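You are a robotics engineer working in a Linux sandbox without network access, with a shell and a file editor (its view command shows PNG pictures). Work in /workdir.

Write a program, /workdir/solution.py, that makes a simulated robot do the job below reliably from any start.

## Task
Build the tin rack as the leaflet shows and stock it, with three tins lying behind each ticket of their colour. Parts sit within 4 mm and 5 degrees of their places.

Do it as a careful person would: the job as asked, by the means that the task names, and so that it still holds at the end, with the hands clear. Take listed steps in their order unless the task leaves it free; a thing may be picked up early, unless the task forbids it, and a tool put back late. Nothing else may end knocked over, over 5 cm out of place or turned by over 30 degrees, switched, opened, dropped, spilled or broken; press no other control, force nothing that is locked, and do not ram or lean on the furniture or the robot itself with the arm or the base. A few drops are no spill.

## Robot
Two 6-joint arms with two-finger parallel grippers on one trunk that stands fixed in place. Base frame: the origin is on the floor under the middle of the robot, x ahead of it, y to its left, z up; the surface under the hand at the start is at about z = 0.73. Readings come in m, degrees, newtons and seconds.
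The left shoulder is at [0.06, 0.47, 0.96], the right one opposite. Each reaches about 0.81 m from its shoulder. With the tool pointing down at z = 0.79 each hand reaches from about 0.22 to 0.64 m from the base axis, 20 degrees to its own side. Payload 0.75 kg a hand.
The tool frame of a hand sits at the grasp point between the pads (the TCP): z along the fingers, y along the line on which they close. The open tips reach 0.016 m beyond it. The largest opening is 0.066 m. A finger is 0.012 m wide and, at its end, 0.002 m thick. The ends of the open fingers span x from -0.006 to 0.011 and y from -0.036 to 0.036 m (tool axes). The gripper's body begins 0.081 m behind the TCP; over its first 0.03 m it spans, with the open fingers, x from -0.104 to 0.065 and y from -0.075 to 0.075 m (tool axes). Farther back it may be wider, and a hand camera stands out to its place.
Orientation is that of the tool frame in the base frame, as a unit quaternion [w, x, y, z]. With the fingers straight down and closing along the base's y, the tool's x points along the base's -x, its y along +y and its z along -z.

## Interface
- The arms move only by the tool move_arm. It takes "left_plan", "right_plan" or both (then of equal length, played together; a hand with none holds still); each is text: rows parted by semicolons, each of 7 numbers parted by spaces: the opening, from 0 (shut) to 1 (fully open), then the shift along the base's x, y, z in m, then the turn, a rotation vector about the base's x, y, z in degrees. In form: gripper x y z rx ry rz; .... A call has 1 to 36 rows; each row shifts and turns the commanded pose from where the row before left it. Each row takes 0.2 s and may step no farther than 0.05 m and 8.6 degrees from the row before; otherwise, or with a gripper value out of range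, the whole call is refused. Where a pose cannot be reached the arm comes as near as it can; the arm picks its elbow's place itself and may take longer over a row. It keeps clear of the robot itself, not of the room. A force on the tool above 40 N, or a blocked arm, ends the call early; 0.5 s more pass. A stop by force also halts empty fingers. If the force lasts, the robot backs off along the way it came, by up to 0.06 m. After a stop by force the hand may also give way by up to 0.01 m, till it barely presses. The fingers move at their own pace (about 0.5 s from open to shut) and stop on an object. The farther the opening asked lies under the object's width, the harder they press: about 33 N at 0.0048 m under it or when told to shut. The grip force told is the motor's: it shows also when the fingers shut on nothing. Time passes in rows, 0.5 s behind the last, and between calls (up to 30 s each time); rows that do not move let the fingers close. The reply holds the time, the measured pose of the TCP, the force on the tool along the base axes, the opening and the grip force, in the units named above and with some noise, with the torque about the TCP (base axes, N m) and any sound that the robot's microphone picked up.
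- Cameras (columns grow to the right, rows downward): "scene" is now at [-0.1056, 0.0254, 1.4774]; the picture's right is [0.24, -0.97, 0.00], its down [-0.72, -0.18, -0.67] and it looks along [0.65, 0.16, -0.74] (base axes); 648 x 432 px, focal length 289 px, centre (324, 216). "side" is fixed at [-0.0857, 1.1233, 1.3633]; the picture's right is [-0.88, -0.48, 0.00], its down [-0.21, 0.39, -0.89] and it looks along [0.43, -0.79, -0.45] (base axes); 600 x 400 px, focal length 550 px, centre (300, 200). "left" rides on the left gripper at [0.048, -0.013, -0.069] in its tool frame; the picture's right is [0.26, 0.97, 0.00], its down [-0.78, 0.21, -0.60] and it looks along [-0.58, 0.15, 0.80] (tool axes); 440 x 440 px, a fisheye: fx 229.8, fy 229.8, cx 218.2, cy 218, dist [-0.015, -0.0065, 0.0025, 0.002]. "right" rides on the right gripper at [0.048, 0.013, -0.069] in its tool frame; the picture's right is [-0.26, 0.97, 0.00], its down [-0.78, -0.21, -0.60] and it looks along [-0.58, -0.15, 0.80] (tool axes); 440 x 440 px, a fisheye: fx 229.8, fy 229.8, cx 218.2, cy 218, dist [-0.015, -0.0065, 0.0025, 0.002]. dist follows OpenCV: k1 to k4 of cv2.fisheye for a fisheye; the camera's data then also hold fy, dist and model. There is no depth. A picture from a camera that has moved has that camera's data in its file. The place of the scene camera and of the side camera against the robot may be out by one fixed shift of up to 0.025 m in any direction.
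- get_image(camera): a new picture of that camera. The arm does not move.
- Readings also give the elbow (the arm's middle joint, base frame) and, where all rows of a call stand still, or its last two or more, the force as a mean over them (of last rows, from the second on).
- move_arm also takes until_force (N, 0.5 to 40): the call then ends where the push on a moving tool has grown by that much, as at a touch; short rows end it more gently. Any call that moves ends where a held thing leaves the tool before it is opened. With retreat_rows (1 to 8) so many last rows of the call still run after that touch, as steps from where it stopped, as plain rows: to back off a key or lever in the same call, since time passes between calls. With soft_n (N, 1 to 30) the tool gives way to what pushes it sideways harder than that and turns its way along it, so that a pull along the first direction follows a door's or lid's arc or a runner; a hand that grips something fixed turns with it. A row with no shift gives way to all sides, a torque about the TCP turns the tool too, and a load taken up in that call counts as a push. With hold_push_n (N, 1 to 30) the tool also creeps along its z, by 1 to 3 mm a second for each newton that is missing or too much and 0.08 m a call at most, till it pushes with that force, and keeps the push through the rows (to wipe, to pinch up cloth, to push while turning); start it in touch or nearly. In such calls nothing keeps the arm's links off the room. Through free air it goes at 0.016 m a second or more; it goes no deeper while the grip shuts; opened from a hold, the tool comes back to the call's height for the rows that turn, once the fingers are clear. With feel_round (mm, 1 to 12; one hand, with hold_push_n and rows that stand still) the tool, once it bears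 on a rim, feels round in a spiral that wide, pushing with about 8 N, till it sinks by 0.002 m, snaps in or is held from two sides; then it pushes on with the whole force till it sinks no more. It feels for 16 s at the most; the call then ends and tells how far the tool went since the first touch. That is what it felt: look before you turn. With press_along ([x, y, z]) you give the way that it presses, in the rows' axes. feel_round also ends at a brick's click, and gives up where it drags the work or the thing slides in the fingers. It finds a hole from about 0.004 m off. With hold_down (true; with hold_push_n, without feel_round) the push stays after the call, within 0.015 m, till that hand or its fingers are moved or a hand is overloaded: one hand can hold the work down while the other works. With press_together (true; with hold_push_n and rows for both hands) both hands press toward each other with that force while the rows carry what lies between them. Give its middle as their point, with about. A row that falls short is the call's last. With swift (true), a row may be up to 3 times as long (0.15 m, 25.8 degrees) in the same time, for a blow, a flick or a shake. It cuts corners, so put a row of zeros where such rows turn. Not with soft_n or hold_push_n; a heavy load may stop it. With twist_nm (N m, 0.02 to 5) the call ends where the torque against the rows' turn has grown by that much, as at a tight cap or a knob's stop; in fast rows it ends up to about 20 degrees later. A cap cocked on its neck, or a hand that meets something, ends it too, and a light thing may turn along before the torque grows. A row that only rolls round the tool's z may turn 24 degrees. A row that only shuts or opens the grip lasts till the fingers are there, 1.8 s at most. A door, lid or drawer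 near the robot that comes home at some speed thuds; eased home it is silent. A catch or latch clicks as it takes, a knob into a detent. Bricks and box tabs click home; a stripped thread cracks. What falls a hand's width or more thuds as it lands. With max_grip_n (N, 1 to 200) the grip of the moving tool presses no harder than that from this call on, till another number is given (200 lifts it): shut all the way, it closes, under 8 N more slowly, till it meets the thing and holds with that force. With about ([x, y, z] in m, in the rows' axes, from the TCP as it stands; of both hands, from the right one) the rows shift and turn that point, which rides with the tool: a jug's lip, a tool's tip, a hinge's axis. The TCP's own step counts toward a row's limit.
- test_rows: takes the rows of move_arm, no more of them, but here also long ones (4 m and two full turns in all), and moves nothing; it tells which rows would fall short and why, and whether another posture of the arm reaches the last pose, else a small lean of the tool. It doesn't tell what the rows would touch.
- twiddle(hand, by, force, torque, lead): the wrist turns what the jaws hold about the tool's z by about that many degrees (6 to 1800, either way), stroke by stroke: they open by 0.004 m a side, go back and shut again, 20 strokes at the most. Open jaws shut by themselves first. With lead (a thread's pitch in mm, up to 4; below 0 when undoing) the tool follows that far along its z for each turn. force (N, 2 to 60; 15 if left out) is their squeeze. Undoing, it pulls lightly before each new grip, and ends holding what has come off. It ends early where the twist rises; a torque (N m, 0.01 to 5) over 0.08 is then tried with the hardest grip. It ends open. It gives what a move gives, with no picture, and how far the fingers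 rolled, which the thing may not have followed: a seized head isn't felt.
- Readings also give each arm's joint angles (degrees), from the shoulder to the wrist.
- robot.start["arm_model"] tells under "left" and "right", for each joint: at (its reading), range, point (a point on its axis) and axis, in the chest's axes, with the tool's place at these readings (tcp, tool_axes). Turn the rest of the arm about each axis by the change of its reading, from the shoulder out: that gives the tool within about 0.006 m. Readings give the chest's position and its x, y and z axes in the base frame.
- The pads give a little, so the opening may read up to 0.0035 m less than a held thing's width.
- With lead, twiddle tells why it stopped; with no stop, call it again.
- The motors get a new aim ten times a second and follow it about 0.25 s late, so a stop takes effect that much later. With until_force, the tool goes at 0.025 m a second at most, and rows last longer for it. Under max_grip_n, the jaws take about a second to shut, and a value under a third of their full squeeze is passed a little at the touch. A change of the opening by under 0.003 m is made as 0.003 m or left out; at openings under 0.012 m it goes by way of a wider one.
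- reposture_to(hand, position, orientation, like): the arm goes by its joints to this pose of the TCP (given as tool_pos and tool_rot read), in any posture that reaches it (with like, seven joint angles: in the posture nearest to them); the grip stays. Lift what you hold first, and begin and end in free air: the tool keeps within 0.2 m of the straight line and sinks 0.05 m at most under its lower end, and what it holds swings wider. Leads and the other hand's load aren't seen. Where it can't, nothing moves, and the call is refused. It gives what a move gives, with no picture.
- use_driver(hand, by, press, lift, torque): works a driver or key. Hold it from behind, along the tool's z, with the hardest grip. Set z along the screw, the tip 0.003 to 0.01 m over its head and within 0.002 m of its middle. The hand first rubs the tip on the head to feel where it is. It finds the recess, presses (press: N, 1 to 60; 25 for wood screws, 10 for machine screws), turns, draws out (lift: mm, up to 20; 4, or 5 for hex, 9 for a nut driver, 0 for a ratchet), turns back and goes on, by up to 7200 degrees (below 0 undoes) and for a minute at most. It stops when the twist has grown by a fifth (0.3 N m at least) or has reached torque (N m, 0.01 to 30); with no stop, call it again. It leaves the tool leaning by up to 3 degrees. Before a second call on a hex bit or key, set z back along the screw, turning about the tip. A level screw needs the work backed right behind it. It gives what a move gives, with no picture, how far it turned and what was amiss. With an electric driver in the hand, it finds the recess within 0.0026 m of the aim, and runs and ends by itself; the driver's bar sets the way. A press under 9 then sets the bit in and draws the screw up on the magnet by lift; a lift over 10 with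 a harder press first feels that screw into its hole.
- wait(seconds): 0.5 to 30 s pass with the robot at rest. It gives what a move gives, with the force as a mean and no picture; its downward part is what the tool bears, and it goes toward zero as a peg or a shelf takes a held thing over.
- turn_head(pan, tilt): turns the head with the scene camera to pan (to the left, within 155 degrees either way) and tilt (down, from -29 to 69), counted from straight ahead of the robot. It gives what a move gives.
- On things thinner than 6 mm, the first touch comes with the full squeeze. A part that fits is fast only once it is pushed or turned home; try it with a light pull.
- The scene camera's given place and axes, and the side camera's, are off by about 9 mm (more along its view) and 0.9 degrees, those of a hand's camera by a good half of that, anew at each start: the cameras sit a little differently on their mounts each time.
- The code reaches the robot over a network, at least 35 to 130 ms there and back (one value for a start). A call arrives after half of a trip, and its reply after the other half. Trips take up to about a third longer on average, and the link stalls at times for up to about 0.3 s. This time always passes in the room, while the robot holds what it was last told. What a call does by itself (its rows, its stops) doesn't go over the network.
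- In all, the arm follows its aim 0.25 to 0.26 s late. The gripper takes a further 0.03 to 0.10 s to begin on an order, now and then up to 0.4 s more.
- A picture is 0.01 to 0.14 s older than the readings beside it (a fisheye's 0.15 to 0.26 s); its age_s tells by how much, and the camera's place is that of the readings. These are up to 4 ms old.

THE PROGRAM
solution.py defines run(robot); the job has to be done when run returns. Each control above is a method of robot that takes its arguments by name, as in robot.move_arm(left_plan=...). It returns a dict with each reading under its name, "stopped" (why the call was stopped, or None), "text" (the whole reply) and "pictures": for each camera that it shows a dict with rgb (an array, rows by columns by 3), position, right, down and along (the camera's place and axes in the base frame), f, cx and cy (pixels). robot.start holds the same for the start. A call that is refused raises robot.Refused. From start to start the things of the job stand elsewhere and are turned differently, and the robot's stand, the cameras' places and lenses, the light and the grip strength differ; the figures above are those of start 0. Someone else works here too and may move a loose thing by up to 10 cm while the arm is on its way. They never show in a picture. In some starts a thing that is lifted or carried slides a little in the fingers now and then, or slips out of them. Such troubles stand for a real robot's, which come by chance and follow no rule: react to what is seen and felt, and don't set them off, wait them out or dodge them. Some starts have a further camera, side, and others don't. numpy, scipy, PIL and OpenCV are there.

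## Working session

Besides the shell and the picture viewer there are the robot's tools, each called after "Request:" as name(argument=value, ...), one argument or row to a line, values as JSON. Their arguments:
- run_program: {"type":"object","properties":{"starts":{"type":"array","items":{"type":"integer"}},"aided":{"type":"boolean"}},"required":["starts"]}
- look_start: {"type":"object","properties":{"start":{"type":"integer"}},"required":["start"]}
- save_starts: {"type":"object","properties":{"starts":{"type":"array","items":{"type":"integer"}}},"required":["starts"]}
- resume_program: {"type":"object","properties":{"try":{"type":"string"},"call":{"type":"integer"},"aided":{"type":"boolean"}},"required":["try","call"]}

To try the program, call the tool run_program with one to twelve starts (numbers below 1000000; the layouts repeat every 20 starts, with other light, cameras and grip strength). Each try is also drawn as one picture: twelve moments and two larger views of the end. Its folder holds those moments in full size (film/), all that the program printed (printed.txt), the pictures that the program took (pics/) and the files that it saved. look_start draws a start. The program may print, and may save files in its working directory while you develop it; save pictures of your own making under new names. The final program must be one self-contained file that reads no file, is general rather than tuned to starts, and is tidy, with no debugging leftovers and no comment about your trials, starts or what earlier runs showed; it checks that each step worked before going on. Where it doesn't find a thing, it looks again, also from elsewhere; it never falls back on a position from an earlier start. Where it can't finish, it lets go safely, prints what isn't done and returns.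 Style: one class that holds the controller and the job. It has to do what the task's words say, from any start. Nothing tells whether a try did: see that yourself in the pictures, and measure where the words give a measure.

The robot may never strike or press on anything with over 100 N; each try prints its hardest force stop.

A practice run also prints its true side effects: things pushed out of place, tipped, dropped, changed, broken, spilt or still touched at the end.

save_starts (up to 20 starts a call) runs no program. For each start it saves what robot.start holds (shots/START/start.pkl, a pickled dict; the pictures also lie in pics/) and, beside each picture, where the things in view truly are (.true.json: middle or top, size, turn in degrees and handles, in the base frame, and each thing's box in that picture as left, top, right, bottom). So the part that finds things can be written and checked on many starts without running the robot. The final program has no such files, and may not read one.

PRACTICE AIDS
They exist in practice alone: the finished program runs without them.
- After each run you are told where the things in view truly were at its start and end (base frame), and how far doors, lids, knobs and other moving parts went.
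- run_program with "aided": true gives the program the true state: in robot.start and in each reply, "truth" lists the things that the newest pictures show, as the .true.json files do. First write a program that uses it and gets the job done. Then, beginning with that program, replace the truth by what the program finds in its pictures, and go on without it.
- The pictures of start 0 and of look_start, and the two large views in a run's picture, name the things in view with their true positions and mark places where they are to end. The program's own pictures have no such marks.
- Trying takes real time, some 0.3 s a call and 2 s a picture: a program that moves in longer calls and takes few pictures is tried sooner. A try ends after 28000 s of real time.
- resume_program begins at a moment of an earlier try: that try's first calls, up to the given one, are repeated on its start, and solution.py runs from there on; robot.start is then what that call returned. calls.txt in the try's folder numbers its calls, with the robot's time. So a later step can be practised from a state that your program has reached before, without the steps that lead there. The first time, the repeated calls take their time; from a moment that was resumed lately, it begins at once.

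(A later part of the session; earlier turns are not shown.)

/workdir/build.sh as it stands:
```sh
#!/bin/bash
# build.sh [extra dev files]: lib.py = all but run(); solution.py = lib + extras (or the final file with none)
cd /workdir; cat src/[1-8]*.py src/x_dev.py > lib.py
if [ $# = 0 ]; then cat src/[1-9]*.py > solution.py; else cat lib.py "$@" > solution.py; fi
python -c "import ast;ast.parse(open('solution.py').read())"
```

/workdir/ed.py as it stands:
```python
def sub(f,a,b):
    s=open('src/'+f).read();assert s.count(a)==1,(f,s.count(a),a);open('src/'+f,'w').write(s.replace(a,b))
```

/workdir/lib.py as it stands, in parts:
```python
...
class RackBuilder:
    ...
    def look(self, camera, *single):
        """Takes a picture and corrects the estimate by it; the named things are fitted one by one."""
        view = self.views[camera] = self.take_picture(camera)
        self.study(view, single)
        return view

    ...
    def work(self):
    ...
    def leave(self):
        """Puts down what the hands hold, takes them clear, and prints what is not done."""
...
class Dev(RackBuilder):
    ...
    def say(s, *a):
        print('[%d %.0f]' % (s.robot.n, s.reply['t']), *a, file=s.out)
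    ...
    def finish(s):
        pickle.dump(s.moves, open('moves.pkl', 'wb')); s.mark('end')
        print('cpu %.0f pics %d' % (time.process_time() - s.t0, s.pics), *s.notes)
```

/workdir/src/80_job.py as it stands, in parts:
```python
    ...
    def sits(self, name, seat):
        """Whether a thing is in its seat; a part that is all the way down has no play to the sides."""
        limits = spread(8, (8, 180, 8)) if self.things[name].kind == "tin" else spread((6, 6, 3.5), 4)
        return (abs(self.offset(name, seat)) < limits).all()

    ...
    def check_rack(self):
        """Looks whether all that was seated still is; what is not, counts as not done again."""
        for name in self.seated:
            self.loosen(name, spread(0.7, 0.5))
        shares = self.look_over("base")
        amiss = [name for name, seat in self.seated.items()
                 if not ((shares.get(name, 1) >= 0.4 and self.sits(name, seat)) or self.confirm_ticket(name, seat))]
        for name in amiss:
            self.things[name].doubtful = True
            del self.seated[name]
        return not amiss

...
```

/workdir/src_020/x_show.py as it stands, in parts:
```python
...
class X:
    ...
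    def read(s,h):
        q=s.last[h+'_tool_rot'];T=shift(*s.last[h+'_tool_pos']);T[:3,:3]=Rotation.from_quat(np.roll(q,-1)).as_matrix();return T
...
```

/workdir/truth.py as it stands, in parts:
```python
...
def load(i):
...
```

```bash
cd /workdir && cat src/65_find.py src/50_look.py
```

```text
    # ------------------------------------------------------------ finding a thing again

    def unexplained(self, view, name):
        """The view without the arms and without the edges of the other things."""
        to_camera, known = inv(self.pose(view.camera)), np.zeros(view.usable.shape, np.uint8)
        others = [other for other in self.things if other not in self.family(name) and not self.things[other].doubtful]
        known[pixel_index(view, self.sample(view, others, 1.5).pixels)] = 1
        for piece in self.arm_pieces("left") + self.arm_pieces("right"):
            points = apply(to_camera, skin([piece]))
            points = points[unit(points)[:, 2] > 0.2]
            if len(points) > 2 and piece[0] != view.camera.replace("camera", "lens"):
                cv2.fillConvexPoly(known, cv2.convexHull(project(view, points).astype(np.int32)), 1)
        free = cv2.dilate(known, np.ones((5, 5), np.uint8)) == 0
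        return SimpleNamespace(**{**vars(view), "usable": view.usable & free, "maps": {}})

    def likeness(self, view, name):
        """How well each pixel has a part's colour; labels count double, to make up for lids and lettering."""
        maps, kind = colour_maps(view.image, TABLE_WOOD), self.things[name].kind
        if kind in ("tin", "ticket"):
            return 2 * cv2.morphologyEx(maps[self.colour(name)], cv2.MORPH_CLOSE, np.ones((5, 5), np.uint8))
        return 1 - np.maximum(maps["teal"], maps["label"]) * hasattr(SHAPES[kind], "pads")

    def coloured(self, view, name):
        """How far a thing's outline in the picture, or a tin's label, is filled with its colour."""
        pixels = self.sample(view, [name], 5).pixels
        label = 2 * self.read_colours(view, name)[self.colour(name)] if self.things[name].kind == "tin" else 0
        return np.clip(label, filling(view, self.likeness(view, name), pixels), 1) if len(pixels) else 0.0

    def lettering(self, view, name):
        """How much paler a ticket's upper half, which bears its word, is than its lower half."""
        points = np.array([cuboid(range(-14, 15, 2), [0], zs) for zs in ((24, 26, 28), (8, 10, 12))]) * MM
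        pixels = project(view, apply(inv(self.pose(view.camera)) @ self.pose(name), points))
        colours = view.image[pixel_index(view, pixels)] + 1
        upper, lower = (colours.min(-1) / colours.max(-1)).mean(1)
        return upper - lower

    def relief(self, name, around, reach):
        """How high all other things stand over the table, on a grid of so many cells to each side of a point."""
        unsure = [other for other, thing in self.things.items() if thing.doubtful]
        ground = solids(self.thing_pieces(unsure + self.family(name)))
        steps, levels = np.arange(-reach, reach + 1) * CELL, np.arange(0, 130, 2) * MM
        grid = np.array(cuboid(around[0] + steps, around[1] + steps, [TABLE]))
        inside = clearance(grid[:, None, None] + np.outer(levels + MM, (0, 0, 1))[:, None], ground) < 2.5 * MM
        return (inside * levels).max(1).reshape(len(steps), -1).astype(np.float32)

    def resting_places(self, name, around):
        """The poses in which a thing would lie steady near a point, tile by tile, each with its shifts on that tile."""
        shape, steps = self.things[name].shape, np.arange(-25, 26) * CELL
        core = shape.skin - np.clip(shape.skin - shape.middle, -5 * MM, 5 * MM)
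        reach = int(np.linalg.norm(core - shape.middle, axis=1).max() / CELL) + 1
        windows = sliding_window_view(self.relief(name, around, reach + 25), (51, 51))
        places = np.array(cuboid(around[0] + steps, around[1] + steps, [TABLE]))
        tiles = np.arange(51 * 51).reshape(3, 17, 3, 17).swapaxes(1, 2).reshape(9, -1)
        for yaw in shape.yaws:
            poses = turn(2, yaw * DEG) @ shape.rests
            cells = np.rint(apply(poses, core)[..., :2] / CELL).astype(int) + reach
            depths = -apply(poses, shape.skin)[..., 2].astype(np.float32)
            heights = np.array([[(windows[tuple(cell[low].T)] + depth[low, None, None]).max(0).ravel()
                                 for cell, depth, low in zip(*row)] for row in zip(cells, depths, depths > -MM)])
            steady = heights < minimum_filter(heights, (3, 3, 1)) + 0.5 * MM
            for rest, tile in product(np.ndindex(poses.shape[:2]), tiles):
                chosen = tile[steady[rest][tile]]
                if len(chosen):
                    points = places[chosen] + np.outer(heights[rest][chosen], (0, 0, 1))
                    yield shift(*points.mean(0)) @ poses[rest], points - points.mean(0)

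    def sightings(self, view, name, places):
        """Those of the places at which a thing would best account for the picture's unexplained edges."""
        maps, to_camera = edge_maps(view, 3), inv(self.pose(view.camera))
        members = [("", self.things[part].shape, inv(self.pose(name)) @ self.pose(part)) for part in self.family(name)]
        body, likeness, found, best = solids(members).planes, self.likeness(view, name), [], []
        for T, shifts in places:
            samples = [edge_samples(view, shape, to_camera @ T @ local, 8) for _, shape, local in members]
            points = np.vstack([apply(member[2], edges[0]) for member, edges in zip(members, samples)])
            shown = ~hidden(inv(to_camera @ T)[:3, 3], points, body, np.full(len(body), -0.4 * MM))
            if shown.sum() >= 8:
                directions = direction_index(np.vstack([edges[1] for edges in samples])[shown])
                pixels = project(view, apply(to_camera, apply(T, points[shown]) + shifts[:, None]))
                scores = (maps[(directions, *pixel_index(view, pixels))] - 0.2).sum(1) / np.sqrt(shown.sum())
                scores *= filling(view, likeness, pixels)
                found.append((scores.max(), shift(*shifts[scores.argmax()]) @ T))
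        for _, T in sorted(found, key=lambda sighting: -sighting[0]):
            if len(best) < 16 and not any(alike(T, other, 12, 12) for other in best):
                best.append(T)
        return best

    def plausible(self, name):
        """Whether a thing, as estimated, is neither sunk in the table nor in a part whose place is sure."""
        points = apply(self.pose(name), self.things[name].shape.skin)
        unsure = [other for other, thing in self.things.items() if thing.doubtful or not hasattr(thing.shape, "pads")]
        parts = self.thing_pieces(unsure + self.family(name)) + [("table", ROOM, np.eye(4))]
        return clearance(points, solids(parts)) > -7 * MM

    def evidence(self, view, name):
        """Fits a thing with all that stands on it; tells by how many edge points that beats a chance match."""
        self.loosen(view.camera.split()[0], ARM_DRIFT)
        with self.posed(view.angles):
            count, share = overall(self.fit(view, self.family(name)))
            share *= self.coloured(view, name)
            if self.things[name].kind == "ticket":
                share += 0.4 * self.lettering(view, name)
        return count * (share - (0.45 if self.things[name].kind == "tin" else 0.58))

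    def try_pose(self, name, T, views, leeway=1):
        """What comes of fitting a thing to some views from a pose; the estimate stays as it is."""
        before, shape, camera = self.snapshot(), self.things[name].shape, self.pose(views[0].camera)
        deviations = spread(4, (8, 4, 4)) if hasattr(shape, "pads") else spread((5, 5, 0.2), (0.03, 0.03, 2))
        self.assume(name, inv(self.pose(self.frames[name].parent)) @ T, leeway * deviations, pivot=shift(*shape.middle))
        scores = np.array([self.evidence(view, name) for view in views])
        leaning = 0.15 < abs(self.pose(name)[2, 1]) < 0.97 and self.things[name].kind != "tin"
        fit = SimpleNamespace(total=scores.sum() * (1 - 0.3 * leaning) if self.plausible(name) else -np.inf,
                              pose=camera @ inv(self.pose(views[0].camera)) @ self.pose(name),
                              shown=np.sum(scores > 2), views=views, estimate=self.snapshot())
        self.go_back(before)
        return fit

    def leaders(self, name, fits):
        """The four best fits that put a thing in different places."""
        shape, best = self.things[name].shape, []
        for fit in sorted(fits, key=lambda fit: -fit.total):
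            points = apply(fit.pose, shape.skin)[:, None]
            if all(clearance(points, solids([(name, shape, other.pose)])).max() > 8 * MM for other in best):
                best.append(fit)
        return best[:4]

    def weigh_up(self, name, views, starts, earlier):
        """The leading fits to all views, out of the earlier ones and those that the newest view gives."""
        fits = self.leaders(name, [self.try_pose(name, T, views[-1:]) for T in starts])
        fits = self.leaders(name, fits + [self.try_pose(name, fit.pose, fit.views, 2.5) for fit in fits * 2])
        if len(views) > 1:
            fits = ([self.try_pose(name, fit.pose, views[::-1]) for fit in fits]
                    + [self.try_pose(name, fit.pose, fit.views + views[-1:]) for fit in earlier])
        return self.leaders(name, fits)

    def find_in_hand(self, view, name):
        """Tries whether a held thing has swung round between the pads."""
        pads, before = self.pads_on(self.holder(name), name), self.snapshot()
        fits = [(4, before)]
        for angle in np.arange(-120, 121, 10) * DEG:
            self.assume(name, self.frames[name].local @ pads @ turn(1, angle) @ inv(pads),
                        spread((6, 0, 6), (0, 5, 0)), (0, 2, 4), pads)
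            count, share = self.fit(view, [name])[name]
            fits.append((count * (share * self.coloured(view, name) - 0.55), self.snapshot()))
            self.go_back(before)
        self.go_back(max(fits, key=lambda fit: fit[0])[1])

    def look_down_at(self, point, turn_by, elevation, distance):
        """A picture of a point on the table by the nearest free hand that gets there, or None."""
        free = [hand for hand in HANDS if not self.arms[hand].held]
        for hand in sorted(free, key=lambda hand: abs(self.arms[hand].shoulder[1] - point[1])):
            way = point - self.arms[hand].shoulder
            azimuth = np.arctan2(way[1], way[0]) / DEG + turn_by
            wishes = [(azimuth + swing, elevation + tilt, distance + back, 12) for tilt in (0, -12, 12, -25)
                      for back in (0, 0.05, -0.04) for swing in (0, -20, 20)]
            if OTHER[hand] in free and np.linalg.norm((self.pose(OTHER[hand])[:3, 3] - point)[:2]) < 0.25:
                self.park(OTHER[hand])
            if self.visit(hand, point, wishes):
                return self.look(hand)
        return None

    def find_again(self, name, *guesses):
        """Searches from where a thing was outwards, until several views single out its pose; tells whether they did."""
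        thing, guesses = self.things[name], [self.pose(name), *guesses]
        if thing.vain_searches >= 2:
            return False
        thing.searches += 1
        labelled = thing.kind in ("tin", "ticket")
        places = [apply(T, thing.shape.middle) * (1, 1, 0) + (0, 0, TABLE + 0.02) for T in guesses]
        grid = np.array(cuboid((0.36, 0.58), np.arange(-0.55, 0.56, 0.22), [TABLE + 0.02]))
        for around in places + sorted(grid, key=lambda point: np.linalg.norm(point - places[0])):
            views, fits, sighted = [], [], False
            for turn_by, elevation in ((0, 65), (45, 50), (-45, 50), (0, 40), (25, 75), (-25, 60)):
                distance = (0.19 if sighted else 0.25) if labelled else 0.28
                view = (sighted or len(views) < 2) and self.look_down_at(around, turn_by, elevation, distance)
                if not view:
                    continue
                rest = self.unexplained(view, name)
                views.append(view if labelled else rest)
                starts = guesses + self.sightings(rest, name, self.resting_places(name, around))
                best, *others = fits = self.weigh_up(name, views, starts, fits)
                lead = 0.6 + 0.08 * len(views)
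                if best.shown >= 2 and best.total > 4 and all(fit.total < lead * best.total for fit in others):
                    self.go_back(best.estimate)
                    # A ticket's two faces look alike, so it counts as facing the way it did.
                    if thing.kind == "ticket" and self.pose(name)[:3, 0] @ guesses[0][:3, 0] < 0:
                        self.hang(name, self.frames[name].parent, turn(2, np.pi))
                    thing.doubtful, thing.misses = False, 0
                    return True
                sighted = best.total > 2
                if sighted:
                    around = apply(best.pose, thing.shape.middle)
        thing.vain_searches += 1
        return False

    # ------------------------------------------------------------ looking

    def take_picture(self, camera):
        picture = self.robot.get_image(camera=camera)["pictures"][camera]
        if camera == "scene":
            self.head = camera_pose(picture)
        return make_view(picture, camera + " camera", {hand: arm.angles for hand, arm in self.arms.items()})

    def screens(self, camera):
        """All that can hide something from a camera."""
        own_lens = camera.replace("camera", "lens")
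        pieces = self.thing_pieces() + self.arm_pieces("left") + self.arm_pieces("right")
        screens = solids([piece for piece in pieces if piece[0] != own_lens])
        robot = 8 * MM if camera == "scene camera" else 1.5 * MM
        growth = {"finger": robot, "base": -0.4 * MM, "leaflet": 5 * MM}
        screens.growth = np.array([growth.get(name, 0.6 * MM if name in self.things else 3 * robot)
                                   for name in screens.names])
        return screens

    def in_sight(self, eye, name, points, screens):
        """Which points of a thing, given in the base frame, nothing hides from the eye."""
        if not len(points):
            return np.zeros(0, bool)
        low, high = np.minimum(points.min(0), eye), np.maximum(points.max(0), eye)
        near = ((screens.low + NEAR / 2 < high) & (screens.high - NEAR / 2 > low)).all(1) | (screens.names == name)
        growth = np.where(screens.names == name, -0.4 * MM, screens.growth)
        return ~hidden(eye, points, screens.planes[near], growth[near])

    def sample(self, view, names, step):
        """The things' visible edge points, and how their pixels move with the filter's states."""
        camera, screens = self.pose(view.camera), self.screens(view.camera)
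        to_camera, camera_moves = inv(camera), self.sensitivity(view.camera)
        rows = []
        for number, name in enumerate(names):
            T = self.pose(name)
            points, normals, polarity, groups = edge_samples(view, self.things[name].shape, to_camera @ T, step)
            keep = self.in_sight(camera[:3, 3], name, apply(T, points), screens)
            points = apply(T, points[keep])
            local = apply(to_camera, points)
            pixels = project(view, local)
            slope = np.stack([(project(view, local + 1e-5 * axis) - pixels) / 1e-5 for axis in camera[:3, :3]], -1)
            motion = np.concatenate([slope, np.cross(points[:, None], slope)], -1)
            rows.append((pixels, normals[keep], polarity[keep], groups[keep] + 1000 * number,
                         np.linalg.norm(local, axis=1), motion @ (self.sensitivity(name) - camera_moves)))
        fields = ("pixels", "normals", "polarity", "groups", "distance", "motion")
        return SimpleNamespace(**{field: np.concatenate(column) for field, column in zip(fields, zip(*rows))})

    def fit_roughly(self, view, names, memory):
        """Searches the likely changes of the estimate for the one that lays most edges on the picture's."""
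        change = np.zeros(len(self.covariance))
        found = self.sample(view, names, 9)
        if len(found.pixels) < 6:
            return change
        values, vectors = np.linalg.eigh(self.covariance)
        root = vectors * np.sqrt(np.maximum(values, 0))
        moves = (found.motion @ root).reshape(-1, len(change)) / np.sqrt(len(found.pixels))
        power, modes = np.linalg.eigh(moves.T @ moves)
        blur = min(np.sqrt(power.sum()) / 2.2, 9)
        if blur < 0.6:
            return change
        count = min(10, np.sum(power > 0.1))
        basis, best, scatter = root @ modes[:, -count:], np.zeros(count), np.eye(count) * 1.2
        for level in [b for b in (8, 5, 3, 2) if b < 1.3 * blur] + [1.2]:
            pick = self.random.permutation(len(found.pixels))[:300]
            maps, directions = edge_maps(view, level), direction_index(found.normals[pick])
            slope, origin = (found.motion[pick] @ basis).reshape(-1, count), best
            for _ in range(3 if level == 1.2 else 2):
                tries = best + self.random.standard_normal((1200, count)) @ scatter.T
                pixels = found.pixels[pick] + ((tries - origin) @ slope.T).reshape(len(tries), -1, 2)
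                scores = maps[(directions, *pixel_index(view, pixels))].mean(1) - 0.004 * (tries ** 2).sum(1)
                elite = tries[np.argsort(-scores)[:40]]
                best = elite.mean(0)
                scatter = np.linalg.cholesky(1.5 * np.atleast_2d(np.cov(elite.T)) + 1e-3 * np.eye(count))
            change = basis @ best
            self.correct(memory, change)
            if level > 2:
                found = self.sample(view, names, 9)
                if len(found.pixels) < 6:
                    break
        return change

    def fit_finely(self, view, names, memory, change):
        """An iterated Kalman update by the edges found near the expected ones."""
        size = len(change)
        for reaches in (((4, 1.8), (3, 1.3)), ((2, 1.0), (2, 0.8), (2, 0.8))):
            found, origin = self.sample(view, names, 5), change
            if not len(found.pixels):
                return change, self.covariance, {name: (0, 0.0) for name in names}
            slope = np.einsum("ni,nij->nj", found.normals, found.motion)
            groups, member = np.unique(found.groups, return_inverse=True)
            members = np.equal.outer(np.arange(len(groups)), member).astype(float)
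            shared = members @ (0.25 ** 2 + (0.3 * MM * view.focal / found.distance) ** 2) / members.sum(1)
            for reach, width in reaches:
                pixels = found.pixels + found.motion @ (change - origin)
                offsets, clear = find_edges(view, pixels, found.normals, found.polarity, reach, width)
                weights = 3 * clear / (1 + (offsets / (0.7 * width)) ** 2) ** 2
                rows = np.c_[slope, offsets + slope @ change]
                sums = members @ (rows * weights[:, None])
                normal = (rows.T * weights) @ rows - (sums.T / (members @ weights + 1 / shared)) @ sums
                covariance = np.linalg.solve(np.eye(size) + self.covariance @ normal[:-1, :-1], self.covariance)
                change = covariance @ normal[:-1, -1]
            self.correct(memory, change)
        hits, owner = (clear > 0) & (abs(offsets) < 0.9), found.groups // 1000
        matches = {name: (int(np.sum(owner == k)), hits[owner == k].sum() / max(np.sum(owner == k), 1))
                   for k, name in enumerate(names)}
        return change, (covariance + covariance.T) / 2, matches

    def fit(self, view, names):
        """Corrects the estimate by those things that match the picture; tells each one's match."""
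        memory = self.remember()
        change = self.fit_roughly(view, names, memory)
        change, covariance, matches = self.fit_finely(view, names, memory, change)
        good = [name for name in names if matches[name][0] >= 6 and matches[name][1] >= GOOD_MATCH]
        if good and any(matches[name][0] >= 12 for name in names if name not in good):
            change, covariance, _ = self.fit_finely(view, good, memory, change)
        if sum(matches[name][0] for name in good) >= 12:
            self.covariance = covariance
        else:
            self.correct(memory, 0 * change)
        return matches

    def fit_widely(self, view, name, names, plain, gain):
        """Fits things; if less than the plain share matches, tries whether a shift of their bearer gains points."""
        hand, before = self.holder(name), self.snapshot()
        leeway = (SLIDE, self.pads_on(hand, name)) if hand else (NUDGE, np.eye(4))
        best, kept = self.fit(view, names), self.snapshot()
        for scale in (3, 8, 8):
            count, share = overall(best)
            if count < 12 or share >= plain:
                break
            self.go_back(before)
            self.loosen(name, scale * leeway[0], leeway[1])
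            matches = self.fit(view, names)
            new_count, new_share = overall(matches)
            if (new_share >= max(0.5, share + 0.15) and new_count * new_share >= count * share + gain
                    and self.coloured(view, name) > 0.7):
                best, kept = matches, self.snapshot()
        self.go_back(kept)
        return best

    def read_colours(self, view, name):
        """The share of a tin's or ticket's visible label that has each colour."""
        camera = self.pose(view.camera)
        points = apply(self.pose(name), self.things[name].shape.spots)
        index = pixel_index(view, project(view, apply(inv(camera), points)))
        keep = view.usable[index] & self.in_sight(camera[:3, 3], name, points, self.screens(view.camera))
        if keep.sum() < 3:
            return dict.fromkeys(LANES, 0.0)
        maps = colour_maps(view.image[index][None, keep], TABLE_WOOD)
        return {colour: float(maps[colour].mean()) for colour in LANES}

    def look(self, camera, *single):
        """Takes a picture and corrects the estimate by it; the named things are fitted one by one."""
        view = self.views[camera] = self.take_picture(camera)
        self.study(view, single)
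        return view

    def study(self, view, single=()):
        """Fits the base and each tray with what stands on it, the plainest to see first; notes what is amiss."""
        to_camera = inv(self.pose(view.camera))
        families, sizes = {}, {}
        for name, thing in self.things.items():
            root, T = self.frames[name].parent or name, to_camera @ self.pose(name)
            if name in (*single, "leaflet") or root in HANDS or thing.doubtful or self.things[root].doubtful:
                continue
            if view.dist is None or np.linalg.norm(T[:3, 3]) < 0.48:
                size = len(edge_samples(view, thing.shape, T, 9)[0])
                if size:
                    families.setdefault(root, []).append(name)
                    sizes[root] = sizes.get(root, 0) + size * (3 if name == "base" else 1)
        view.matches = {}
        for root in sorted(families, key=sizes.get, reverse=True):
            matches = self.fit_widely(view, root, families[root], 0.45, 20)
            view.matches.update(matches)
            self.note_misses(root, matches)
        for name in single:
            view.matches.update(self.fit_widely(view, name, [name], 0.75, 5))
        for name, (count, share) in view.matches.items():
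            thing = self.things[name]
            if thing.kind in ("tin", "ticket") and count >= 6 and share >= GOOD_MATCH:
                for colour, amount in self.read_colours(view, name).items():
                    thing.votes[colour] += amount

    def note_misses(self, root, matches):
        """Doubts a whole family, or one of its loose members, that fails to show in two pictures running."""
        loose = {name: match for name, match in matches.items() if name not in (root, *self.seated)}
        total, share = overall(matches)
        for name, (count, share) in {**(loose if share > GOOD_MATCH else {}), root: (total / 3, share)}.items():
            thing = self.things[name]
            if count >= 25:
                thing.misses = thing.misses + 1 if share < 0.3 else 0
                thing.doubtful = thing.misses >= 2

    def search_table(self, view, members, xs, ys, yaws):
        """The place on the table where a group of (shape, pose) shows its colours best, and how well."""
        camera = self.pose(view.camera)
        ground = np.array(cuboid(np.linspace(0.3, 0.7, 20), np.linspace(-0.4, 0.4, 30), [TABLE]))
        red, green, blue = view.image[pixel_index(view, project(view, apply(inv(camera), ground)))].T
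        wooden = (red > 1.05 * green) & (green > 1.1 * blue) & (green > 0.68 * red)
        if wooden.sum() < 30:
            return None, 0.0
        maps = colour_maps(view.image, np.median(np.c_[red, green, blue][wooden], 0))
        screens = solids([("", shape, T) for shape, T in members])
        eye = camera[:3, 3] - (np.mean(xs), np.mean(ys), TABLE)
        patches = {}
        for shape, T in members:
            points = apply(T, shape.spots)
            covered = hidden(eye, points, screens.planes, np.full(len(screens.planes), -0.4 * MM))
            for point, colour in zip(points[~covered], np.array(shape.colours)[~covered]):
                patches.setdefault((id(shape), colour), []).append(point)
        places = np.array(cuboid(xs, ys, [TABLE]))
        best = (None, 0.0)
        for yaw in yaws:
            shares = {}
            for key, points in patches.items():
                turned = apply(turn(2, yaw * DEG), points[::len(points) // 48 + 1])
                index = pixel_index(view, project(view, apply(inv(camera), places[:, None] + turned)))
                shares[key] = (maps[key[1]] * view.usable)[index].mean(1) + 0.1
            bounded = (shares.pop((id(members[0][0]), "not teal"), 1.1) - 0.1) ** 1.5
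            weights = [min(len(patches[key]), 48) for key in shares]
            scores = (np.exp(np.average(np.log([*shares.values()]), 0, weights)) - 0.1) * bounded
            if scores.max() > best[1]:
                best = (shift(*places[scores.argmax()]) @ turn(2, yaw * DEG), scores.max())
        return best

    def find_on_table(self, view, name):
        """Searches the table for the base, a tray with what it holds, or the leaflet behind the base."""
        members = [(SHAPES[name], np.eye(4))] + [(SHAPES[kind], T) for kind, T in KIT.get(name, ())]
        xs = np.arange(0.33, 0.72, 0.015)
        if name == "leaflet":
            xs = self.pose("base")[0, 3] + np.arange(0.13, 0.4, 0.015)
        close = np.arange(-0.018, 0.019, 0.004)
        best = (None, 0.0)
        for ys in np.split(np.arange(-40, 40) * 0.015, 4):
            T, score = self.search_table(view, members, xs, ys, range(-24, 25, 8))
            if score > 0.2:
                yaws = np.arctan2(T[1, 0], T[0, 0]) / DEG + np.arange(-8, 9, 2)
                best = max(best, self.search_table(view, members, T[0, 3] + close, T[1, 3] + close, yaws),
                           key=lambda found: found[1])
        return best

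    def tie_to_scene_camera(self, name):
        """Gives a thing found in the scene picture that camera's error, along its line of sight."""
        T, eye = self.pose(name), self.pose("scene camera")[:3, 3]
        ray = T[:3, 3] - eye
        onto_table = np.eye(3) - np.outer(ray / ray[2], (0, 0, 1))
        moves = (adjoint(shift(*-T[:3, 3])) @ self.sensitivity("scene camera"))[:3]
        F, start = np.eye(len(self.covariance)), self.frames[name].index.start
        F[start:start + 3] += T[:3, :3].T @ onto_table @ moves
        self.covariance = F @ self.covariance @ F.T

    def find_kit(self):
        """Finds the base, the trays and the leaflet with the scene camera, turning the head if need be."""
        for head in (None, (0, 50), (20, 45), (-20, 45)):
            if head:
                self.take_reply(self.robot.turn_head(pan=head[0], tilt=head[1]))
            view = self.take_picture("scene")
            for name in ("base", *KIT, "leaflet"):
                if name in self.things or (name != "base" and "base" not in self.things):
                    continue
                T, score = self.find_on_table(view, name)
                if score > 0.35:
                    self.add_thing(name, name, None, T, spread((5, 5, 0.2), (0.03, 0.03, 1.5)))
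                    self.tie_to_scene_camera(name)
                    for kind, local in KIT.get(name, ()):
                        self.add_thing(f"{kind} {len(self.things)}", kind, name, local,
                                       spread((1.0, 0.6, 0.3), (0.3, 0.2, 0.5)))
            if all(name in self.things for name in ("base", *KIT, "leaflet")):
                self.study(view)
                return
        if not all(name in self.things for name in ("base", *KIT)):
            raise RuntimeError("the base or a tray is not to be seen")
```

```bash
cd /workdir && sleep 30; cat o1.txt; pgrep -fa t_conf
```

```text
seated 153 passed 0.85 score [0.46, 0.61, 0.78, 0.88, 0.97]
7 mm high 155 passed 0.63 score [0.3, 0.46, 0.7, 0.84, 0.91]
empty 30 passed 0.00 score [0.0, 0.0, 0.0, 0.01, 0.02]
```

```bash
cd /workdir && cat > src/x_doubt.py <<'E'


class Doubt(Dev):
    force = False
    def place(s, hand, name, seat, way):
        s.force = s.things[name].kind == 'ticket'
        try: return super().place(hand, name, seat, way)
        finally: s.force = False
    def bears_out(s, view, name):
        return super().bears_out(view, name) and not s.force
    def confirm_ticket(s, name, seat):
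        s.force = False
        return super().confirm_ticket(name, seat)
    def look_over(s, name):
        best = super().look_over(name)
        if len(s.seated) == 20:
            best.update({n: 0.0 for n in s.seated if 'ticket' in n})
        return best


def run(robot):
    b = Doubt(robot)
    try:
        b.work()
        print('all done')
    except RuntimeError as e:
        print('gave up:', e); b.say('GAVE UP', e)
        for c in ('left', 'right', 'scene'): b.look(c)
    finally:
        b.leave(); b.finish()
E
./build.sh src/x_doubt.py
```

```text
(no output)
```

Request:
run_program(
  starts=[620,622,634,637],
)

```text
start 620: the program ran to its end; ended at 1089 s after 526 calls; force stops 0; side effects: none; picture: runs/022_start620/film.png
truly, at the start (base frame, m): tin rack base middle [0.511, 0.097, 0.738], turned -92.0 degrees; ramp middle [0.36, 0.417, 0.763], turned 180.0 degrees; tomato ticket middle [0.438, 0.277, 0.752], turned 0.0 degrees; small tomato puree tin middle [0.437, -0.211, 0.761], turned -92.0 degrees; small tomato puree tin middle [0.356, -0.118, 0.761], turned -92.0 degrees; small tomato puree tin middle [0.518, -0.304, 0.761], turned -92.0 degrees; ramp middle [0.438, 0.417, 0.763], turned 180.0 degrees; peas ticket middle [0.516, 0.277, 0.752], turned 0.0 degrees; small garden pea tin middle [0.35, -0.298, 0.761], turned -92.0 degrees; small garden pea tin middle [0.524, -0.124, 0.761], turned -92.0 degrees; small garden pea tin middle [0.44, -0.121, 0.761], turned -92.0 degrees; ramp middle [0.516, 0.417, 0.763], turned 180.0 degrees; milk ticket middle [0.36, 0.277, 0.752], turned 0.0 degrees; small milk tin middle [0.521, -0.214, 0.761], turned -92.0 degrees; small milk tin middle [0.434, -0.301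, 0.761], turned -92.0 degrees; small milk tin middle [0.353, -0.208, 0.761], turned -92.0 degrees
truly, at the end (base frame, m): tin rack base middle [0.511, 0.098, 0.738], turned -92.0 degrees; ramp middle [0.516, 0.178, 0.763], turned -92.0 degrees; tomato ticket middle [0.415, 0.183, 0.796], turned -92.0 degrees; small tomato puree tin middle [0.501, 0.18, 0.793], turned -92.0 degrees; small tomato puree tin middle [0.448, 0.182, 0.784], turned -92.0 degrees; small tomato puree tin middle [0.554, 0.178, 0.803], turned -92.0 degrees; ramp middle [0.51, 0.017, 0.763], turned -93.0 degrees; peas ticket middle [0.411, 0.102, 0.796], turned -93.0 degrees; small garden pea tin middle [0.444, 0.101, 0.784], turned -92.0 degrees; small garden pea tin middle [0.55, 0.097, 0.803], turned -92.0 degrees; small garden pea tin middle [0.497, 0.099, 0.793], turned -92.0 degrees; ramp middle [0.513, 0.098, 0.763], turned -92.0 degrees; milk ticket middle [0.408, 0.022, 0.796], turned -92.0 degrees; small milk tin middle [0.494, 0.016, 0.793], turned -93.0 degrees; small milk tin middle [0.441, 0.02, 0.784], turned -93.0 degrees; small milk tin middle [0.547, 0.016, 0.803], turned -93.0 degrees
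all done
cpu 158 pics 189 confirm ticket 5@225 True confirm ticket 7@249 True confirm ticket 6@273 True confirm ticket 5@514 True confirm ticket 7@518 True confirm ticket 6@525 True

start 622: the program ran to its end; ended at 1479 s after 619 calls; force stops 0; side effects: none; picture: runs/022_start622/film.png
truly, at the start (base frame, m): tin rack base middle [0.544, 0.149, 0.738], turned -90.0 degrees; ramp middle [0.36, 0.467, 0.763], turned 180.0 degrees; tomato ticket middle [0.438, 0.327, 0.752], turned 0.0 degrees; small tomato puree tin middle [0.438, -0.16, 0.761], turned -92.0 degrees; small tomato puree tin middle [0.358, -0.067, 0.761], turned -92.0 degrees; small tomato puree tin middle [0.519, -0.254, 0.761], turned -92.0 degrees; ramp middle [0.438, 0.467, 0.763], turned 180.0 degrees; peas ticket middle [0.516, 0.327, 0.752], turned 0.0 degrees; small garden pea tin middle [0.351, -0.247, 0.761], turned -92.0 degrees; small garden pea tin middle [0.526, -0.074, 0.761], turned -92.0 degrees; small garden pea tin middle [0.442, -0.071, 0.761], turned -92.0 degrees; ramp middle [0.516, 0.467, 0.763], turned 180.0 degrees; milk ticket middle [0.36, 0.327, 0.752], turned 0.0 degrees; small milk tin middle [0.522, -0.164, 0.761], turned -92.0 degrees; small milk tin middle [0.435, -0.25, 0.761], turned -92.0 degrees; small milk tin middle [0.354, -0.157, 0.761], turned -92.0 degrees
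truly, at the end (base frame, m): tin rack base middle [0.51, 0.151, 0.738], turned -86.0 degrees; ramp middle [0.507, 0.232, 0.763], turned -86.0 degrees; tomato ticket middle [0.406, 0.226, 0.796], turned -86.0 degrees; small tomato puree tin middle [0.492, 0.229, 0.793], turned -86.0 degrees; small tomato puree tin middle [0.439, 0.228, 0.784], turned -86.0 degrees; small tomato puree tin middle [0.545, 0.234, 0.803], turned -86.0 degrees; ramp middle [0.513, 0.151, 0.763], turned -86.0 degrees; peas ticket middle [0.412, 0.145, 0.796], turned -86.0 degrees; small garden pea tin middle [0.497, 0.15, 0.793], turned -86.0 degrees; small garden pea tin middle [0.55, 0.155, 0.803], turned -86.0 degrees; small garden pea tin middle [0.444, 0.148, 0.784], turned -86.0 degrees; ramp middle [0.518, 0.07, 0.763], turned -86.0 degrees; milk ticket middle [0.417, 0.063, 0.796], turned -86.0 degrees; small milk tin middle [0.555, 0.076, 0.803], turned -86.0 degrees; small milk tin middle [0.503, 0.069, 0.793], turned -86.0 degrees; small milk tin middle [0.45, 0.066, 0.784], turned -86.0 degrees
all done
cpu 273 pics 225 slide base@39 confirm ticket 5@244 True confirm ticket 7@268 True confirm ticket 6@292 True confirm ticket 5@549 True confirm ticket 7@554 True confirm ticket 6@562 False search ticket 6@581 search ticket 6@589 confirm ticket 5@603 True confirm ticket 7@610 True confirm ticket 6@617 True

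start 634: the program ran to its end; ended at 1798 s after 691 calls; force stops 0; side effects: none; picture: runs/022_start634/film.png
truly, at the start (base frame, m): tin rack base middle [0.483, 0.04, 0.738], turned -86.0 degrees; ramp middle [0.31, 0.367, 0.763], turned 180.0 degrees; tomato ticket middle [0.388, 0.227, 0.752], turned 0.0 degrees; small tomato puree tin middle [0.387, -0.271, 0.761], turned -88.0 degrees; small tomato puree tin middle [0.299, -0.185, 0.761], turned -88.0 degrees; small tomato puree tin middle [0.474, -0.358, 0.761], turned -88.0 degrees; ramp middle [0.388, 0.367, 0.763], turned 180.0 degrees; peas ticket middle [0.466, 0.227, 0.752], turned 0.0 degrees; small garden pea tin middle [0.306, -0.365, 0.761], turned -88.0 degrees; small garden pea tin middle [0.467, -0.178, 0.761], turned -88.0 degrees; small garden pea tin middle [0.383, -0.181, 0.761], turned -88.0 degrees; ramp middle [0.466, 0.367, 0.763], turned 180.0 degrees; milk ticket middle [0.31, 0.227, 0.752], turned 0.0 degrees; small milk tin middle [0.471, -0.268, 0.761], turned -88.0 degrees; small milk tin middle [0.39, -0.361, 0.761], turned -88.0 degrees; small milk tin middle [0.303, -0.275, 0.761], turned -88.0 degrees
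truly, at the end (base frame, m): tin rack base middle [0.483, 0.04, 0.738], turned -85.0 degrees; ramp middle [0.479, 0.121, 0.763], turned -86.0 degrees; tomato ticket middle [0.378, 0.114, 0.796], turned -85.0 degrees; small tomato puree tin middle [0.464, 0.118, 0.793], turned -86.0 degrees; small tomato puree tin middle [0.411, 0.116, 0.784], turned -86.0 degrees; small tomato puree tin middle [0.517, 0.123, 0.803], turned -86.0 degrees; ramp middle [0.492, -0.04, 0.763], turned -85.0 degrees; peas ticket middle [0.384, 0.032, 0.796], turned -85.0 degrees; small garden pea tin middle [0.47, 0.037, 0.793], turned -85.0 degrees; small garden pea tin middle [0.523, 0.041, 0.803], turned -85.0 degrees; small garden pea tin middle [0.417, 0.034, 0.784], turned -85.0 degrees; ramp middle [0.485, 0.04, 0.763], turned -85.0 degrees; milk ticket middle [0.391, -0.048, 0.796], turned -85.0 degrees; small milk tin middle [0.477, -0.043, 0.793], turned -85.0 degrees; small milk tin middle [0.424, -0.045, 0.784], turned -85.0 degrees; small milk tin middle [0.53, -0.038, 0.803], turned -85.0 degrees
Setback: something lies on the ticket
Setback: something lies on the ticket
all done
Not done: 1 x blue ticket
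Not done: 1 x green ticket
Not done: 1 x red ticket
cpu 540 pics 266 confirm ticket 5@231 True confirm ticket 7@255 True confirm ticket 6@279 True confirm ticket 5@493 False confirm ticket 7@503 False confirm ticket 6@513 True search ticket 5@575 FAILED search ticket 7@583 search ticket 5@596 setback ticket 7@596 search ticket 7@603 setback ticket 7@603 search ticket 7@607 confirm ticket 6@626 True confirm ticket 5@636 True confirm ticket 7@646 False search ticket 7@651 confirm ticket 6@670 False confirm ticket 5@680 False confirm ticket 7@690 False

start 637: the program ran to its end; ended at 2618 s after 803 calls; force stops 0; side effects: none; picture: runs/022_start637/film.png
truly, at the start (base frame, m): tin rack base middle [0.488, 0.032, 0.738], turned -90.0 degrees; ramp middle [0.31, 0.367, 0.763], turned 180.0 degrees; tomato ticket middle [0.388, 0.227, 0.752], turned 0.0 degrees; small tomato puree tin middle [0.385, -0.288, 0.761], turned -91.0 degrees; small tomato puree tin middle [0.302, -0.196, 0.761], turned -91.0 degrees; small tomato puree tin middle [0.467, -0.38, 0.761], turned -91.0 degrees; ramp middle [0.388, 0.367, 0.763], turned 180.0 degrees; peas ticket middle [0.466, 0.227, 0.752], turned 0.0 degrees; small garden pea tin middle [0.299, -0.376, 0.761], turned -91.0 degrees; small garden pea tin middle [0.47, -0.2, 0.761], turned -91.0 degrees; small garden pea tin middle [0.386, -0.198, 0.761], turned -91.0 degrees; ramp middle [0.466, 0.367, 0.763], turned 180.0 degrees; milk ticket middle [0.31, 0.227, 0.752], turned 0.0 degrees; small milk tin middle [0.469, -0.29, 0.761], turned -91.0 degrees; small milk tin middle [0.383, -0.378, 0.761], turned -91.0 degrees; small milk tin middle [0.301, -0.286, 0.761], turned -91.0 degrees
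truly, at the end (base frame, m): tin rack base middle [0.486, 0.034, 0.738], turned -90.0 degrees; ramp middle [0.489, -0.047, 0.763], turned -90.0 degrees; tomato ticket middle [0.387, 0.115, 0.796], turned -90.0 degrees; small tomato puree tin middle [0.473, 0.114, 0.793], turned -90.0 degrees; small tomato puree tin middle [0.42, 0.115, 0.784], turned -90.0 degrees; small tomato puree tin middle [0.526, 0.117, 0.803], turned -90.0 degrees; ramp middle [0.489, 0.115, 0.763], turned -90.0 degrees; peas ticket middle [0.387, 0.034, 0.796], turned -90.0 degrees; small garden pea tin middle [0.526, 0.032, 0.803], turned -90.0 degrees; small garden pea tin middle [0.473, 0.031, 0.793], turned -90.0 degrees; small garden pea tin middle [0.42, 0.032, 0.784], turned -90.0 degrees; ramp middle [0.489, 0.034, 0.763], turned -90.0 degrees; milk ticket middle [0.388, -0.048, 0.796], turned -90.0 degrees; small milk tin middle [0.473, -0.048, 0.793], turned -90.0 degrees; small milk tin middle [0.42, -0.048, 0.784], turned -90.0 degrees; small milk tin middle [0.526, -0.048, 0.803], turned -90.0 degrees
Setback: the ticket is not to be found
Setback: the ticket is not to be found
Setback: the ticket is not to be found
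gave up: no ticket is left for an empty place
Not done: 1 x red ticket
cpu 1138 pics 324 confirm ticket 5@230 True confirm ticket 7@254 True confirm ticket 6@278 True confirm ticket 5@502 False confirm ticket 7@507 True confirm ticket 6@516 True search ticket 5@526 confirm ticket 7@544 True confirm ticket 6@554 False confirm ticket 5@564 False search ticket 5@572 search ticket 6@577 search ticket 5@594 search ticket 6@671 FAILED setback ticket 6@671 search ticket 6@681 search ticket 6@705 search ticket 6@728 search ticket 6@798 FAILED setback ticket 6@798 search ticket 6@798 FAILED setback ticket 6@798
```

```bash
cd /workdir; for r in 620 622 634 637; do echo == $r; grep -E "SHOWN ticket|CONFIRM|CHECK|MARK check|FOUND" runs/022_start$r/dev.txt | sed -e 's/SHOWN //' | cut -c1-90 | awk '{printf "%s | ", $0} /CONFIRM|CHECK|FOUND/{print ""}' | sed -e 's/\[[0-9]* [0-9]*\] ticket [0-9]//g' | cut -c1-220; done
```

```text
== 620
 13/0.77 1.00 |  13/0.92 1.00 |  21/1.00 1.00 |  20/0.95 1.00 | [225 440] CONFIRM ticket 5 True | 
 13/0.85 1.00 |  14/0.86 1.00 |  21/1.00 1.00 |  21/0.95 1.00 | [249 484] CONFIRM ticket 7 True | 
 13/0.85 1.00 |  13/0.77 1.00 |  21/1.00 1.00 |  21/0.95 1.00 | [273 531] CONFIRM ticket 6 True | 
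[500 1028] MARK check |  21/0.57 1.00 |  21/0.86 1.00 | [514 1062] CONFIRM ticket 5 True | 
 21/0.67 1.00 |  21/0.67 1.00 | [518 1067] CONFIRM ticket 7 True | 
 21/0.62 1.00 |  21/0.52 1.00 |  19/0.68 1.00 | [525 1082] CONFIRM ticket 6 True | 
[525 1082] CHECK True [] | 
== 622
 13/0.85 1.00 |  13/0.85 1.00 |  24/0.96 1.00 |  22/0.95 1.00 | [244 502] CONFIRM ticket 5 True | 
 13/0.92 1.00 |  15/0.80 1.00 |  24/0.88 1.00 |  23/0.87 1.00 | [268 549] CONFIRM ticket 7 True | 
 13/0.85 1.00 |  14/0.86 1.00 |  24/0.88 1.00 |  25/0.80 1.00 | [292 604] CONFIRM ticket 6 True | 
[530 1142] MARK check |  25/0.40 1.00 |  22/0.55 1.00 |  21/0.67 1.00 |  19/0.89 1.00 | [549 1190] CONFIRM ticket 5 True | 
 24/0.58 1.00 |  23/0.65 1.00 | [554 1202] CONFIRM ticket 7 True | 
 24/0.54 1.00 |  27/0.52 1.00 |  14/0.36 1.00 |  18/0.33 1.00 | [562 1221] CONFIRM ticket 6 False | 
[562 1221] CHECK False ['ticket 6'] | 
[581 1337] FOUND ticket 6 moved [19.8 14.2 35.3][ 70.9 -60.9  68.9] at [428.1 239.  812.8] | 
[589 1381] FOUND ticket 6 moved [-22.1 -14.7 -32.6][-72.9  61.1 -71. ] at [409.2 224.2 777 | 
[589 1381] MARK check |  23/0.70 1.00 |  22/0.64 1.00 | [603 1427] CONFIRM ticket 5 True | 
 25/0.52 1.00 |  24/0.58 1.00 |  21/0.62 1.00 | [610 1443] CONFIRM ticket 7 True | 
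 23/0.48 1.00 |  27/0.63 1.00 |  14/0.64 1.00 | [617 1468] CONFIRM ticket 6 True | 
[617 1468] CHECK True [] | 
== 634
 14/0.93 1.00 |  23/0.91 1.00 |  22/0.91 1.00 |  19/1.00 1.00 | [231 472] CONFIRM ticket 5 True | 
 14/1.00 1.00 |  14/0.86 1.00 |  21/0.86 1.00 |  19/0.95 1.00 | [255 517] CONFIRM ticket 7 True | 
 13/0.85 1.00 |  15/0.87 1.00 |  22/0.91 1.00 |  19/1.00 1.00 | [279 563] CONFIRM ticket 6 True | 
[473 948] MARK check |  19/0.32 1.00 |  20/0.50 1.00 |  20/0.40 1.00 |  18/0.50 1.00 | [493 1000] CONFIRM ticket 5 False | 
 19/0.32 1.00 |  19/0.37 1.00 |  20/0.15 1.00 |  19/0.21 1.00 | [503 1024] CONFIRM ticket 7 False | 
 20/0.30 1.00 |  20/0.65 1.00 |  20/0.35 1.00 |  21/0.62 1.00 | [513 1049] CONFIRM ticket 6 True | 
[513 1049] CHECK False ['ticket 5', 'ticket 7'] | 
[575 1344] NOT FOUND ticket 5 moved [-0.2 -0.4  0. ][-0.  0. -0.] at [393.8 -48.8 777.7][  | 
[583 1394] FOUND ticket 7 moved [  2.6  -1.3 -12.6][-1.2  5.3 -0.2] at [389.9  30.3 765.2] | 
[596 1469] FOUND ticket 5 moved [-1.2  0.5  0.4][-0.4  2.1  0.9] at [392.6 -48.4 778.1][ - | 
[603 1521] FOUND ticket 7 moved [ 0.2 -0.2  8.9][ -2.  -12.3   2.6] at [390.1  30.  773.8] | 
[607 1550] FOUND ticket 7 moved [ 1.1 -0.3  0.5][ 0.4  2.5 -3.4] at [391.2  29.6 774.3][   | 
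[607 1550] MARK check |  25/0.40 1.00 |  20/0.60 1.00 |  20/0.25 1.00 |  21/0.67 1.00 | [626 1610] CONFIRM ticket 6 True | 
 21/0.57 1.00 |  19/0.26 1.00 |  22/0.45 1.00 |  18/0.56 1.00 | [636 1636] CONFIRM ticket 5 True | 
 22/0.45 1.00 |  19/0.26 1.00 |  20/0.10 1.00 |  19/0.26 1.00 | [646 1661] CONFIRM ticket 7 False | 
[646 1661] CHECK False ['ticket 7'] | 
[651 1684] FOUND ticket 7 moved [-0.2  0.4  0.5][ 1.2 -1.   0.3] at [387.   32.  778.3][   | 
[651 1684] MARK check |  25/0.32 1.00 |  20/0.55 1.00 |  20/0.15 1.00 |  18/0.33 1.00 | [670 1742] CONFIRM ticket 6 False | 
 19/0.16 1.00 |  19/0.37 1.00 |  20/0.15 1.00 |  18/0.56 1.00 | [680 1769] CONFIRM ticket 5 False | 
 19/0.53 1.00 |  19/0.37 1.00 |  20/0.25 1.00 |  19/0.32 1.00 | [690 1793] CONFIRM ticket 7 False | 
[690 1793] CHECK False ['ticket 6', 'ticket 5', 'ticket 7'] | 
== 637
 14/0.86 1.00 |  18/0.83 1.00 |  22/0.86 1.00 |  20/1.00 1.00 | [230 467] CONFIRM ticket 5 True | 
 14/0.86 1.00 |  13/0.85 0.30 |  22/0.82 1.00 |  20/0.85 1.00 | [254 513] CONFIRM ticket 7 True | 
 14/0.93 1.00 |  13/1.00 0.28 |  22/0.82 1.00 |  21/0.86 1.00 | [278 560] CONFIRM ticket 6 True | 
[482 990] MARK check |  22/0.41 1.00 |  22/0.18 1.00 |  22/0.55 1.00 |  20/0.70 1.00 | [502 1039] CONFIRM ticket 5 False | 
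 22/0.64 1.00 |  21/0.57 1.00 | [507 1051] CONFIRM ticket 7 True | 
 22/0.45 1.00 |  22/0.32 1.00 |  22/0.59 1.00 |  21/0.76 1.00 | [516 1069] CONFIRM ticket 6 True | 
[516 1069] CHECK False ['ticket 5'] | 
[526 1118] FOUND ticket 5 moved [ 2.5  1.1 -0.3][-1.5 -3.7 -0.4] at [386.9 -46.7 777.1][   | 
[526 1118] MARK check |  22/0.77 1.00 |  21/0.48 1.00 |  22/0.73 1.00 | [544 1172] CONFIRM ticket 7 True | 
 22/0.55 1.00 |  21/0.38 1.00 |  22/0.45 1.00 |  21/0.67 1.00 | [554 1197] CONFIRM ticket 6 False | 
 22/0.27 1.00 |  22/0.23 1.00 |  22/0.45 1.00 |  20/0.80 1.00 | [564 1222] CONFIRM ticket 5 False | 
[564 1222] CHECK False ['ticket 6', 'ticket 5'] | 
[572 1261] FOUND ticket 5 moved [73.  -6.3 36.5][ 24.1 -82.6  93.6] at [457.4 -54.2 813.8] | 
[577 1290] FOUND ticket 6 moved [-0.6  7.4 42.1][-1.8 77.3 -6.2] at [383.8 122.  818.9][-6 | 
[594 1374] FOUND ticket 5 moved [-74.8   5.1 -37.5][-27.2  85.1 -93.8] at [382.8 -49.1 776 | 
[671 1839] NOT FOUND ticket 6 moved [0. 0. 0.][0.  0.1 0. ] at [383.8 122.  818.9][-63.    | 
[681 1905] FOUND ticket 6 moved [ 26.3  22.  -10. ][ 12.7   2.2 -88.8] at [410.2 144.  808 | 
[705 2066] FOUND ticket 6 moved [-16.3 -25.   -5.8][-115.6  117.1  -13.3] at [392.  119.2  | 
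[728 2189] FOUND ticket 6 moved [  2.9  -1.  -28.4][-1.3 12.1 -0.7] at [386.2 116.  807.3] | 
[798 2604] NOT FOUND ticket 6 moved [ 0.  0. -0.][0. 0. 0.] at [386.4 119.  808.1][68.5 66 | 
[798 2604] NOT FOUND ticket 6 moved [0. 0. 0.][0. 0. 0.] at [386.4 119.  808.1][68.5 66.4  | 
```

```bash
cd /workdir && export OMP_NUM_THREADS=1 OPENBLAS_NUM_THREADS=1 && cat > t_chk.py <<'E'
import sys,glob,pickle,numpy as np
from lib import *
R={}
for run in sorted(r for p in sys.argv[1:] for r in glob.glob('runs/'+p)):
    try: L=open(run+'/dev.txt').read().split('\n')
    except Exception: continue
    ks=[i for i,l in enumerate(L) if 'MARK check' in l]
    if not ks: continue
    calls=[]
    for l in L[ks[0]+1:]:
        if 'CHECK' in l or 'SHOWN' in l or len(calls)==4: break
        if ' look ' in l: calls.append(int(l.split()[0][1:]))
    best={}
    for c in calls:
        try: d=pickle.load(open(run+'/look_%d.pkl'%c,'rb'))
        except Exception as e: continue
        for n,(k,s) in d['matches'].items():
            if k>=12: best[n]=max(best.get(n,0),s)
    for n,s in best.items():
        if n.split()[0] in('ticket','tin','ramp','divider','header'): R.setdefault(n.split()[0],[]).append((round(float(s),2),run[5:]))
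for k,v in R.items():
    v.sort();print(k,len(v),np.percentile([x[0] for x in v],[5,25,50]).round(2),v[:8])
E
timeout 300 python t_chk.py '012_*' '013_*' '014_*' '018_*' '022_*'
```

```text
ramp 144 [0.7 0.8 0.9] [(0.67, '014_start74'), (0.68, '014_start61'), (0.68, '018_start302'), (0.69, '012_start54'), (0.71, '018_start304'), (0.71, '018_start310'), (0.72, '018_start304'), (0.73, '012_start59')]
ticket 144 [0.6 0.8 0.9] [(0.45, '013_start60'), (0.47, '012_start59'), (0.5, '018_start300'), (0.56, '018_start303'), (0.58, '014_start127'), (0.58, '018_start302'), (0.6, '012_start55'), (0.61, '013_start60')]
divider 192 [0.9 0.9 0.9] [(0.82, '012_start41'), (0.87, '012_start54'), (0.87, '014_start127'), (0.87, '014_start76'), (0.89, '012_start55'), (0.89, '018_start301'), (0.89, '018_start304'), (0.89, '018_start306')]
tin 432 [0.8 0.9 0.9] [(0.68, '012_start54'), (0.68, '018_start302'), (0.72, '014_start62'), (0.74, '014_start74'), (0.76, '012_start48'), (0.76, '012_start54'), (0.76, '018_start304'), (0.77, '018_start308')]
header 48 [0.9 1.  1. ] [(0.92, '018_start310'), (0.93, '013_start70'), (0.93, '018_start302'), (0.94, '018_start306'), (0.95, '012_start45'), (0.95, '013_start75'), (0.95, '022_start622'), (0.96, '012_start42')]
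```

```bash
cd /workdir && python - <<'E'
from ed import sub
sub('80_job.py','''        amiss = [name for name, seat in self.seated.items()
                 if not ((shares.get(name, 1) >= 0.4 and self.sits(name, seat)) or self.confirm_ticket(name, seat))]
''','''        # A ticket hardly stands out from the tins of its colour behind it, so less of it has to show.
        shown = [name for name, seat in self.seated.items() if self.sits(name, seat)
                 and shares.get(name, 1) >= (0.3 if self.things[name].kind == "ticket" else 0.4)]
        amiss = [name for name, seat in self.seated.items() if not (name in shown or self.confirm_ticket(name, seat))]
''')
E
export OMP_NUM_THREADS=1 OPENBLAS_NUM_THREADS=1; ./build.sh && awk 'length>120' solution.py | wc -l && grep -nE "open\(|pickle|truth|Dev|start [0-9]" solution.py; timeout 300 python t_fake.py 5 2>&1 | tail -2; ./build.sh; cp solution.py solution_023_final.py; wc -l solution.py; tail -12 solution.py
```

```text
0
5 ok calls 275 looks 154 t 707 takes 20 missed 0 places 20 failed 0 cpu 78 elbow [(40, 'tin 14'), (41, 'tin 16'), (43, ''), (43, 'ramp 2'), (43, 'tin 20')] j2 66
2218 solution.py
            if self.empty(places):
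                print(f"Not done: {len(self.empty(places))} x {colour + ' ' if colour else ''}{kind}")


def run(robot):
    builder = RackBuilder(robot)
    try:
        builder.work()
    except (RuntimeError, robot.Refused) as trouble:
        print(f"Stopped: {trouble}")
    finally:
        builder.leave()
```

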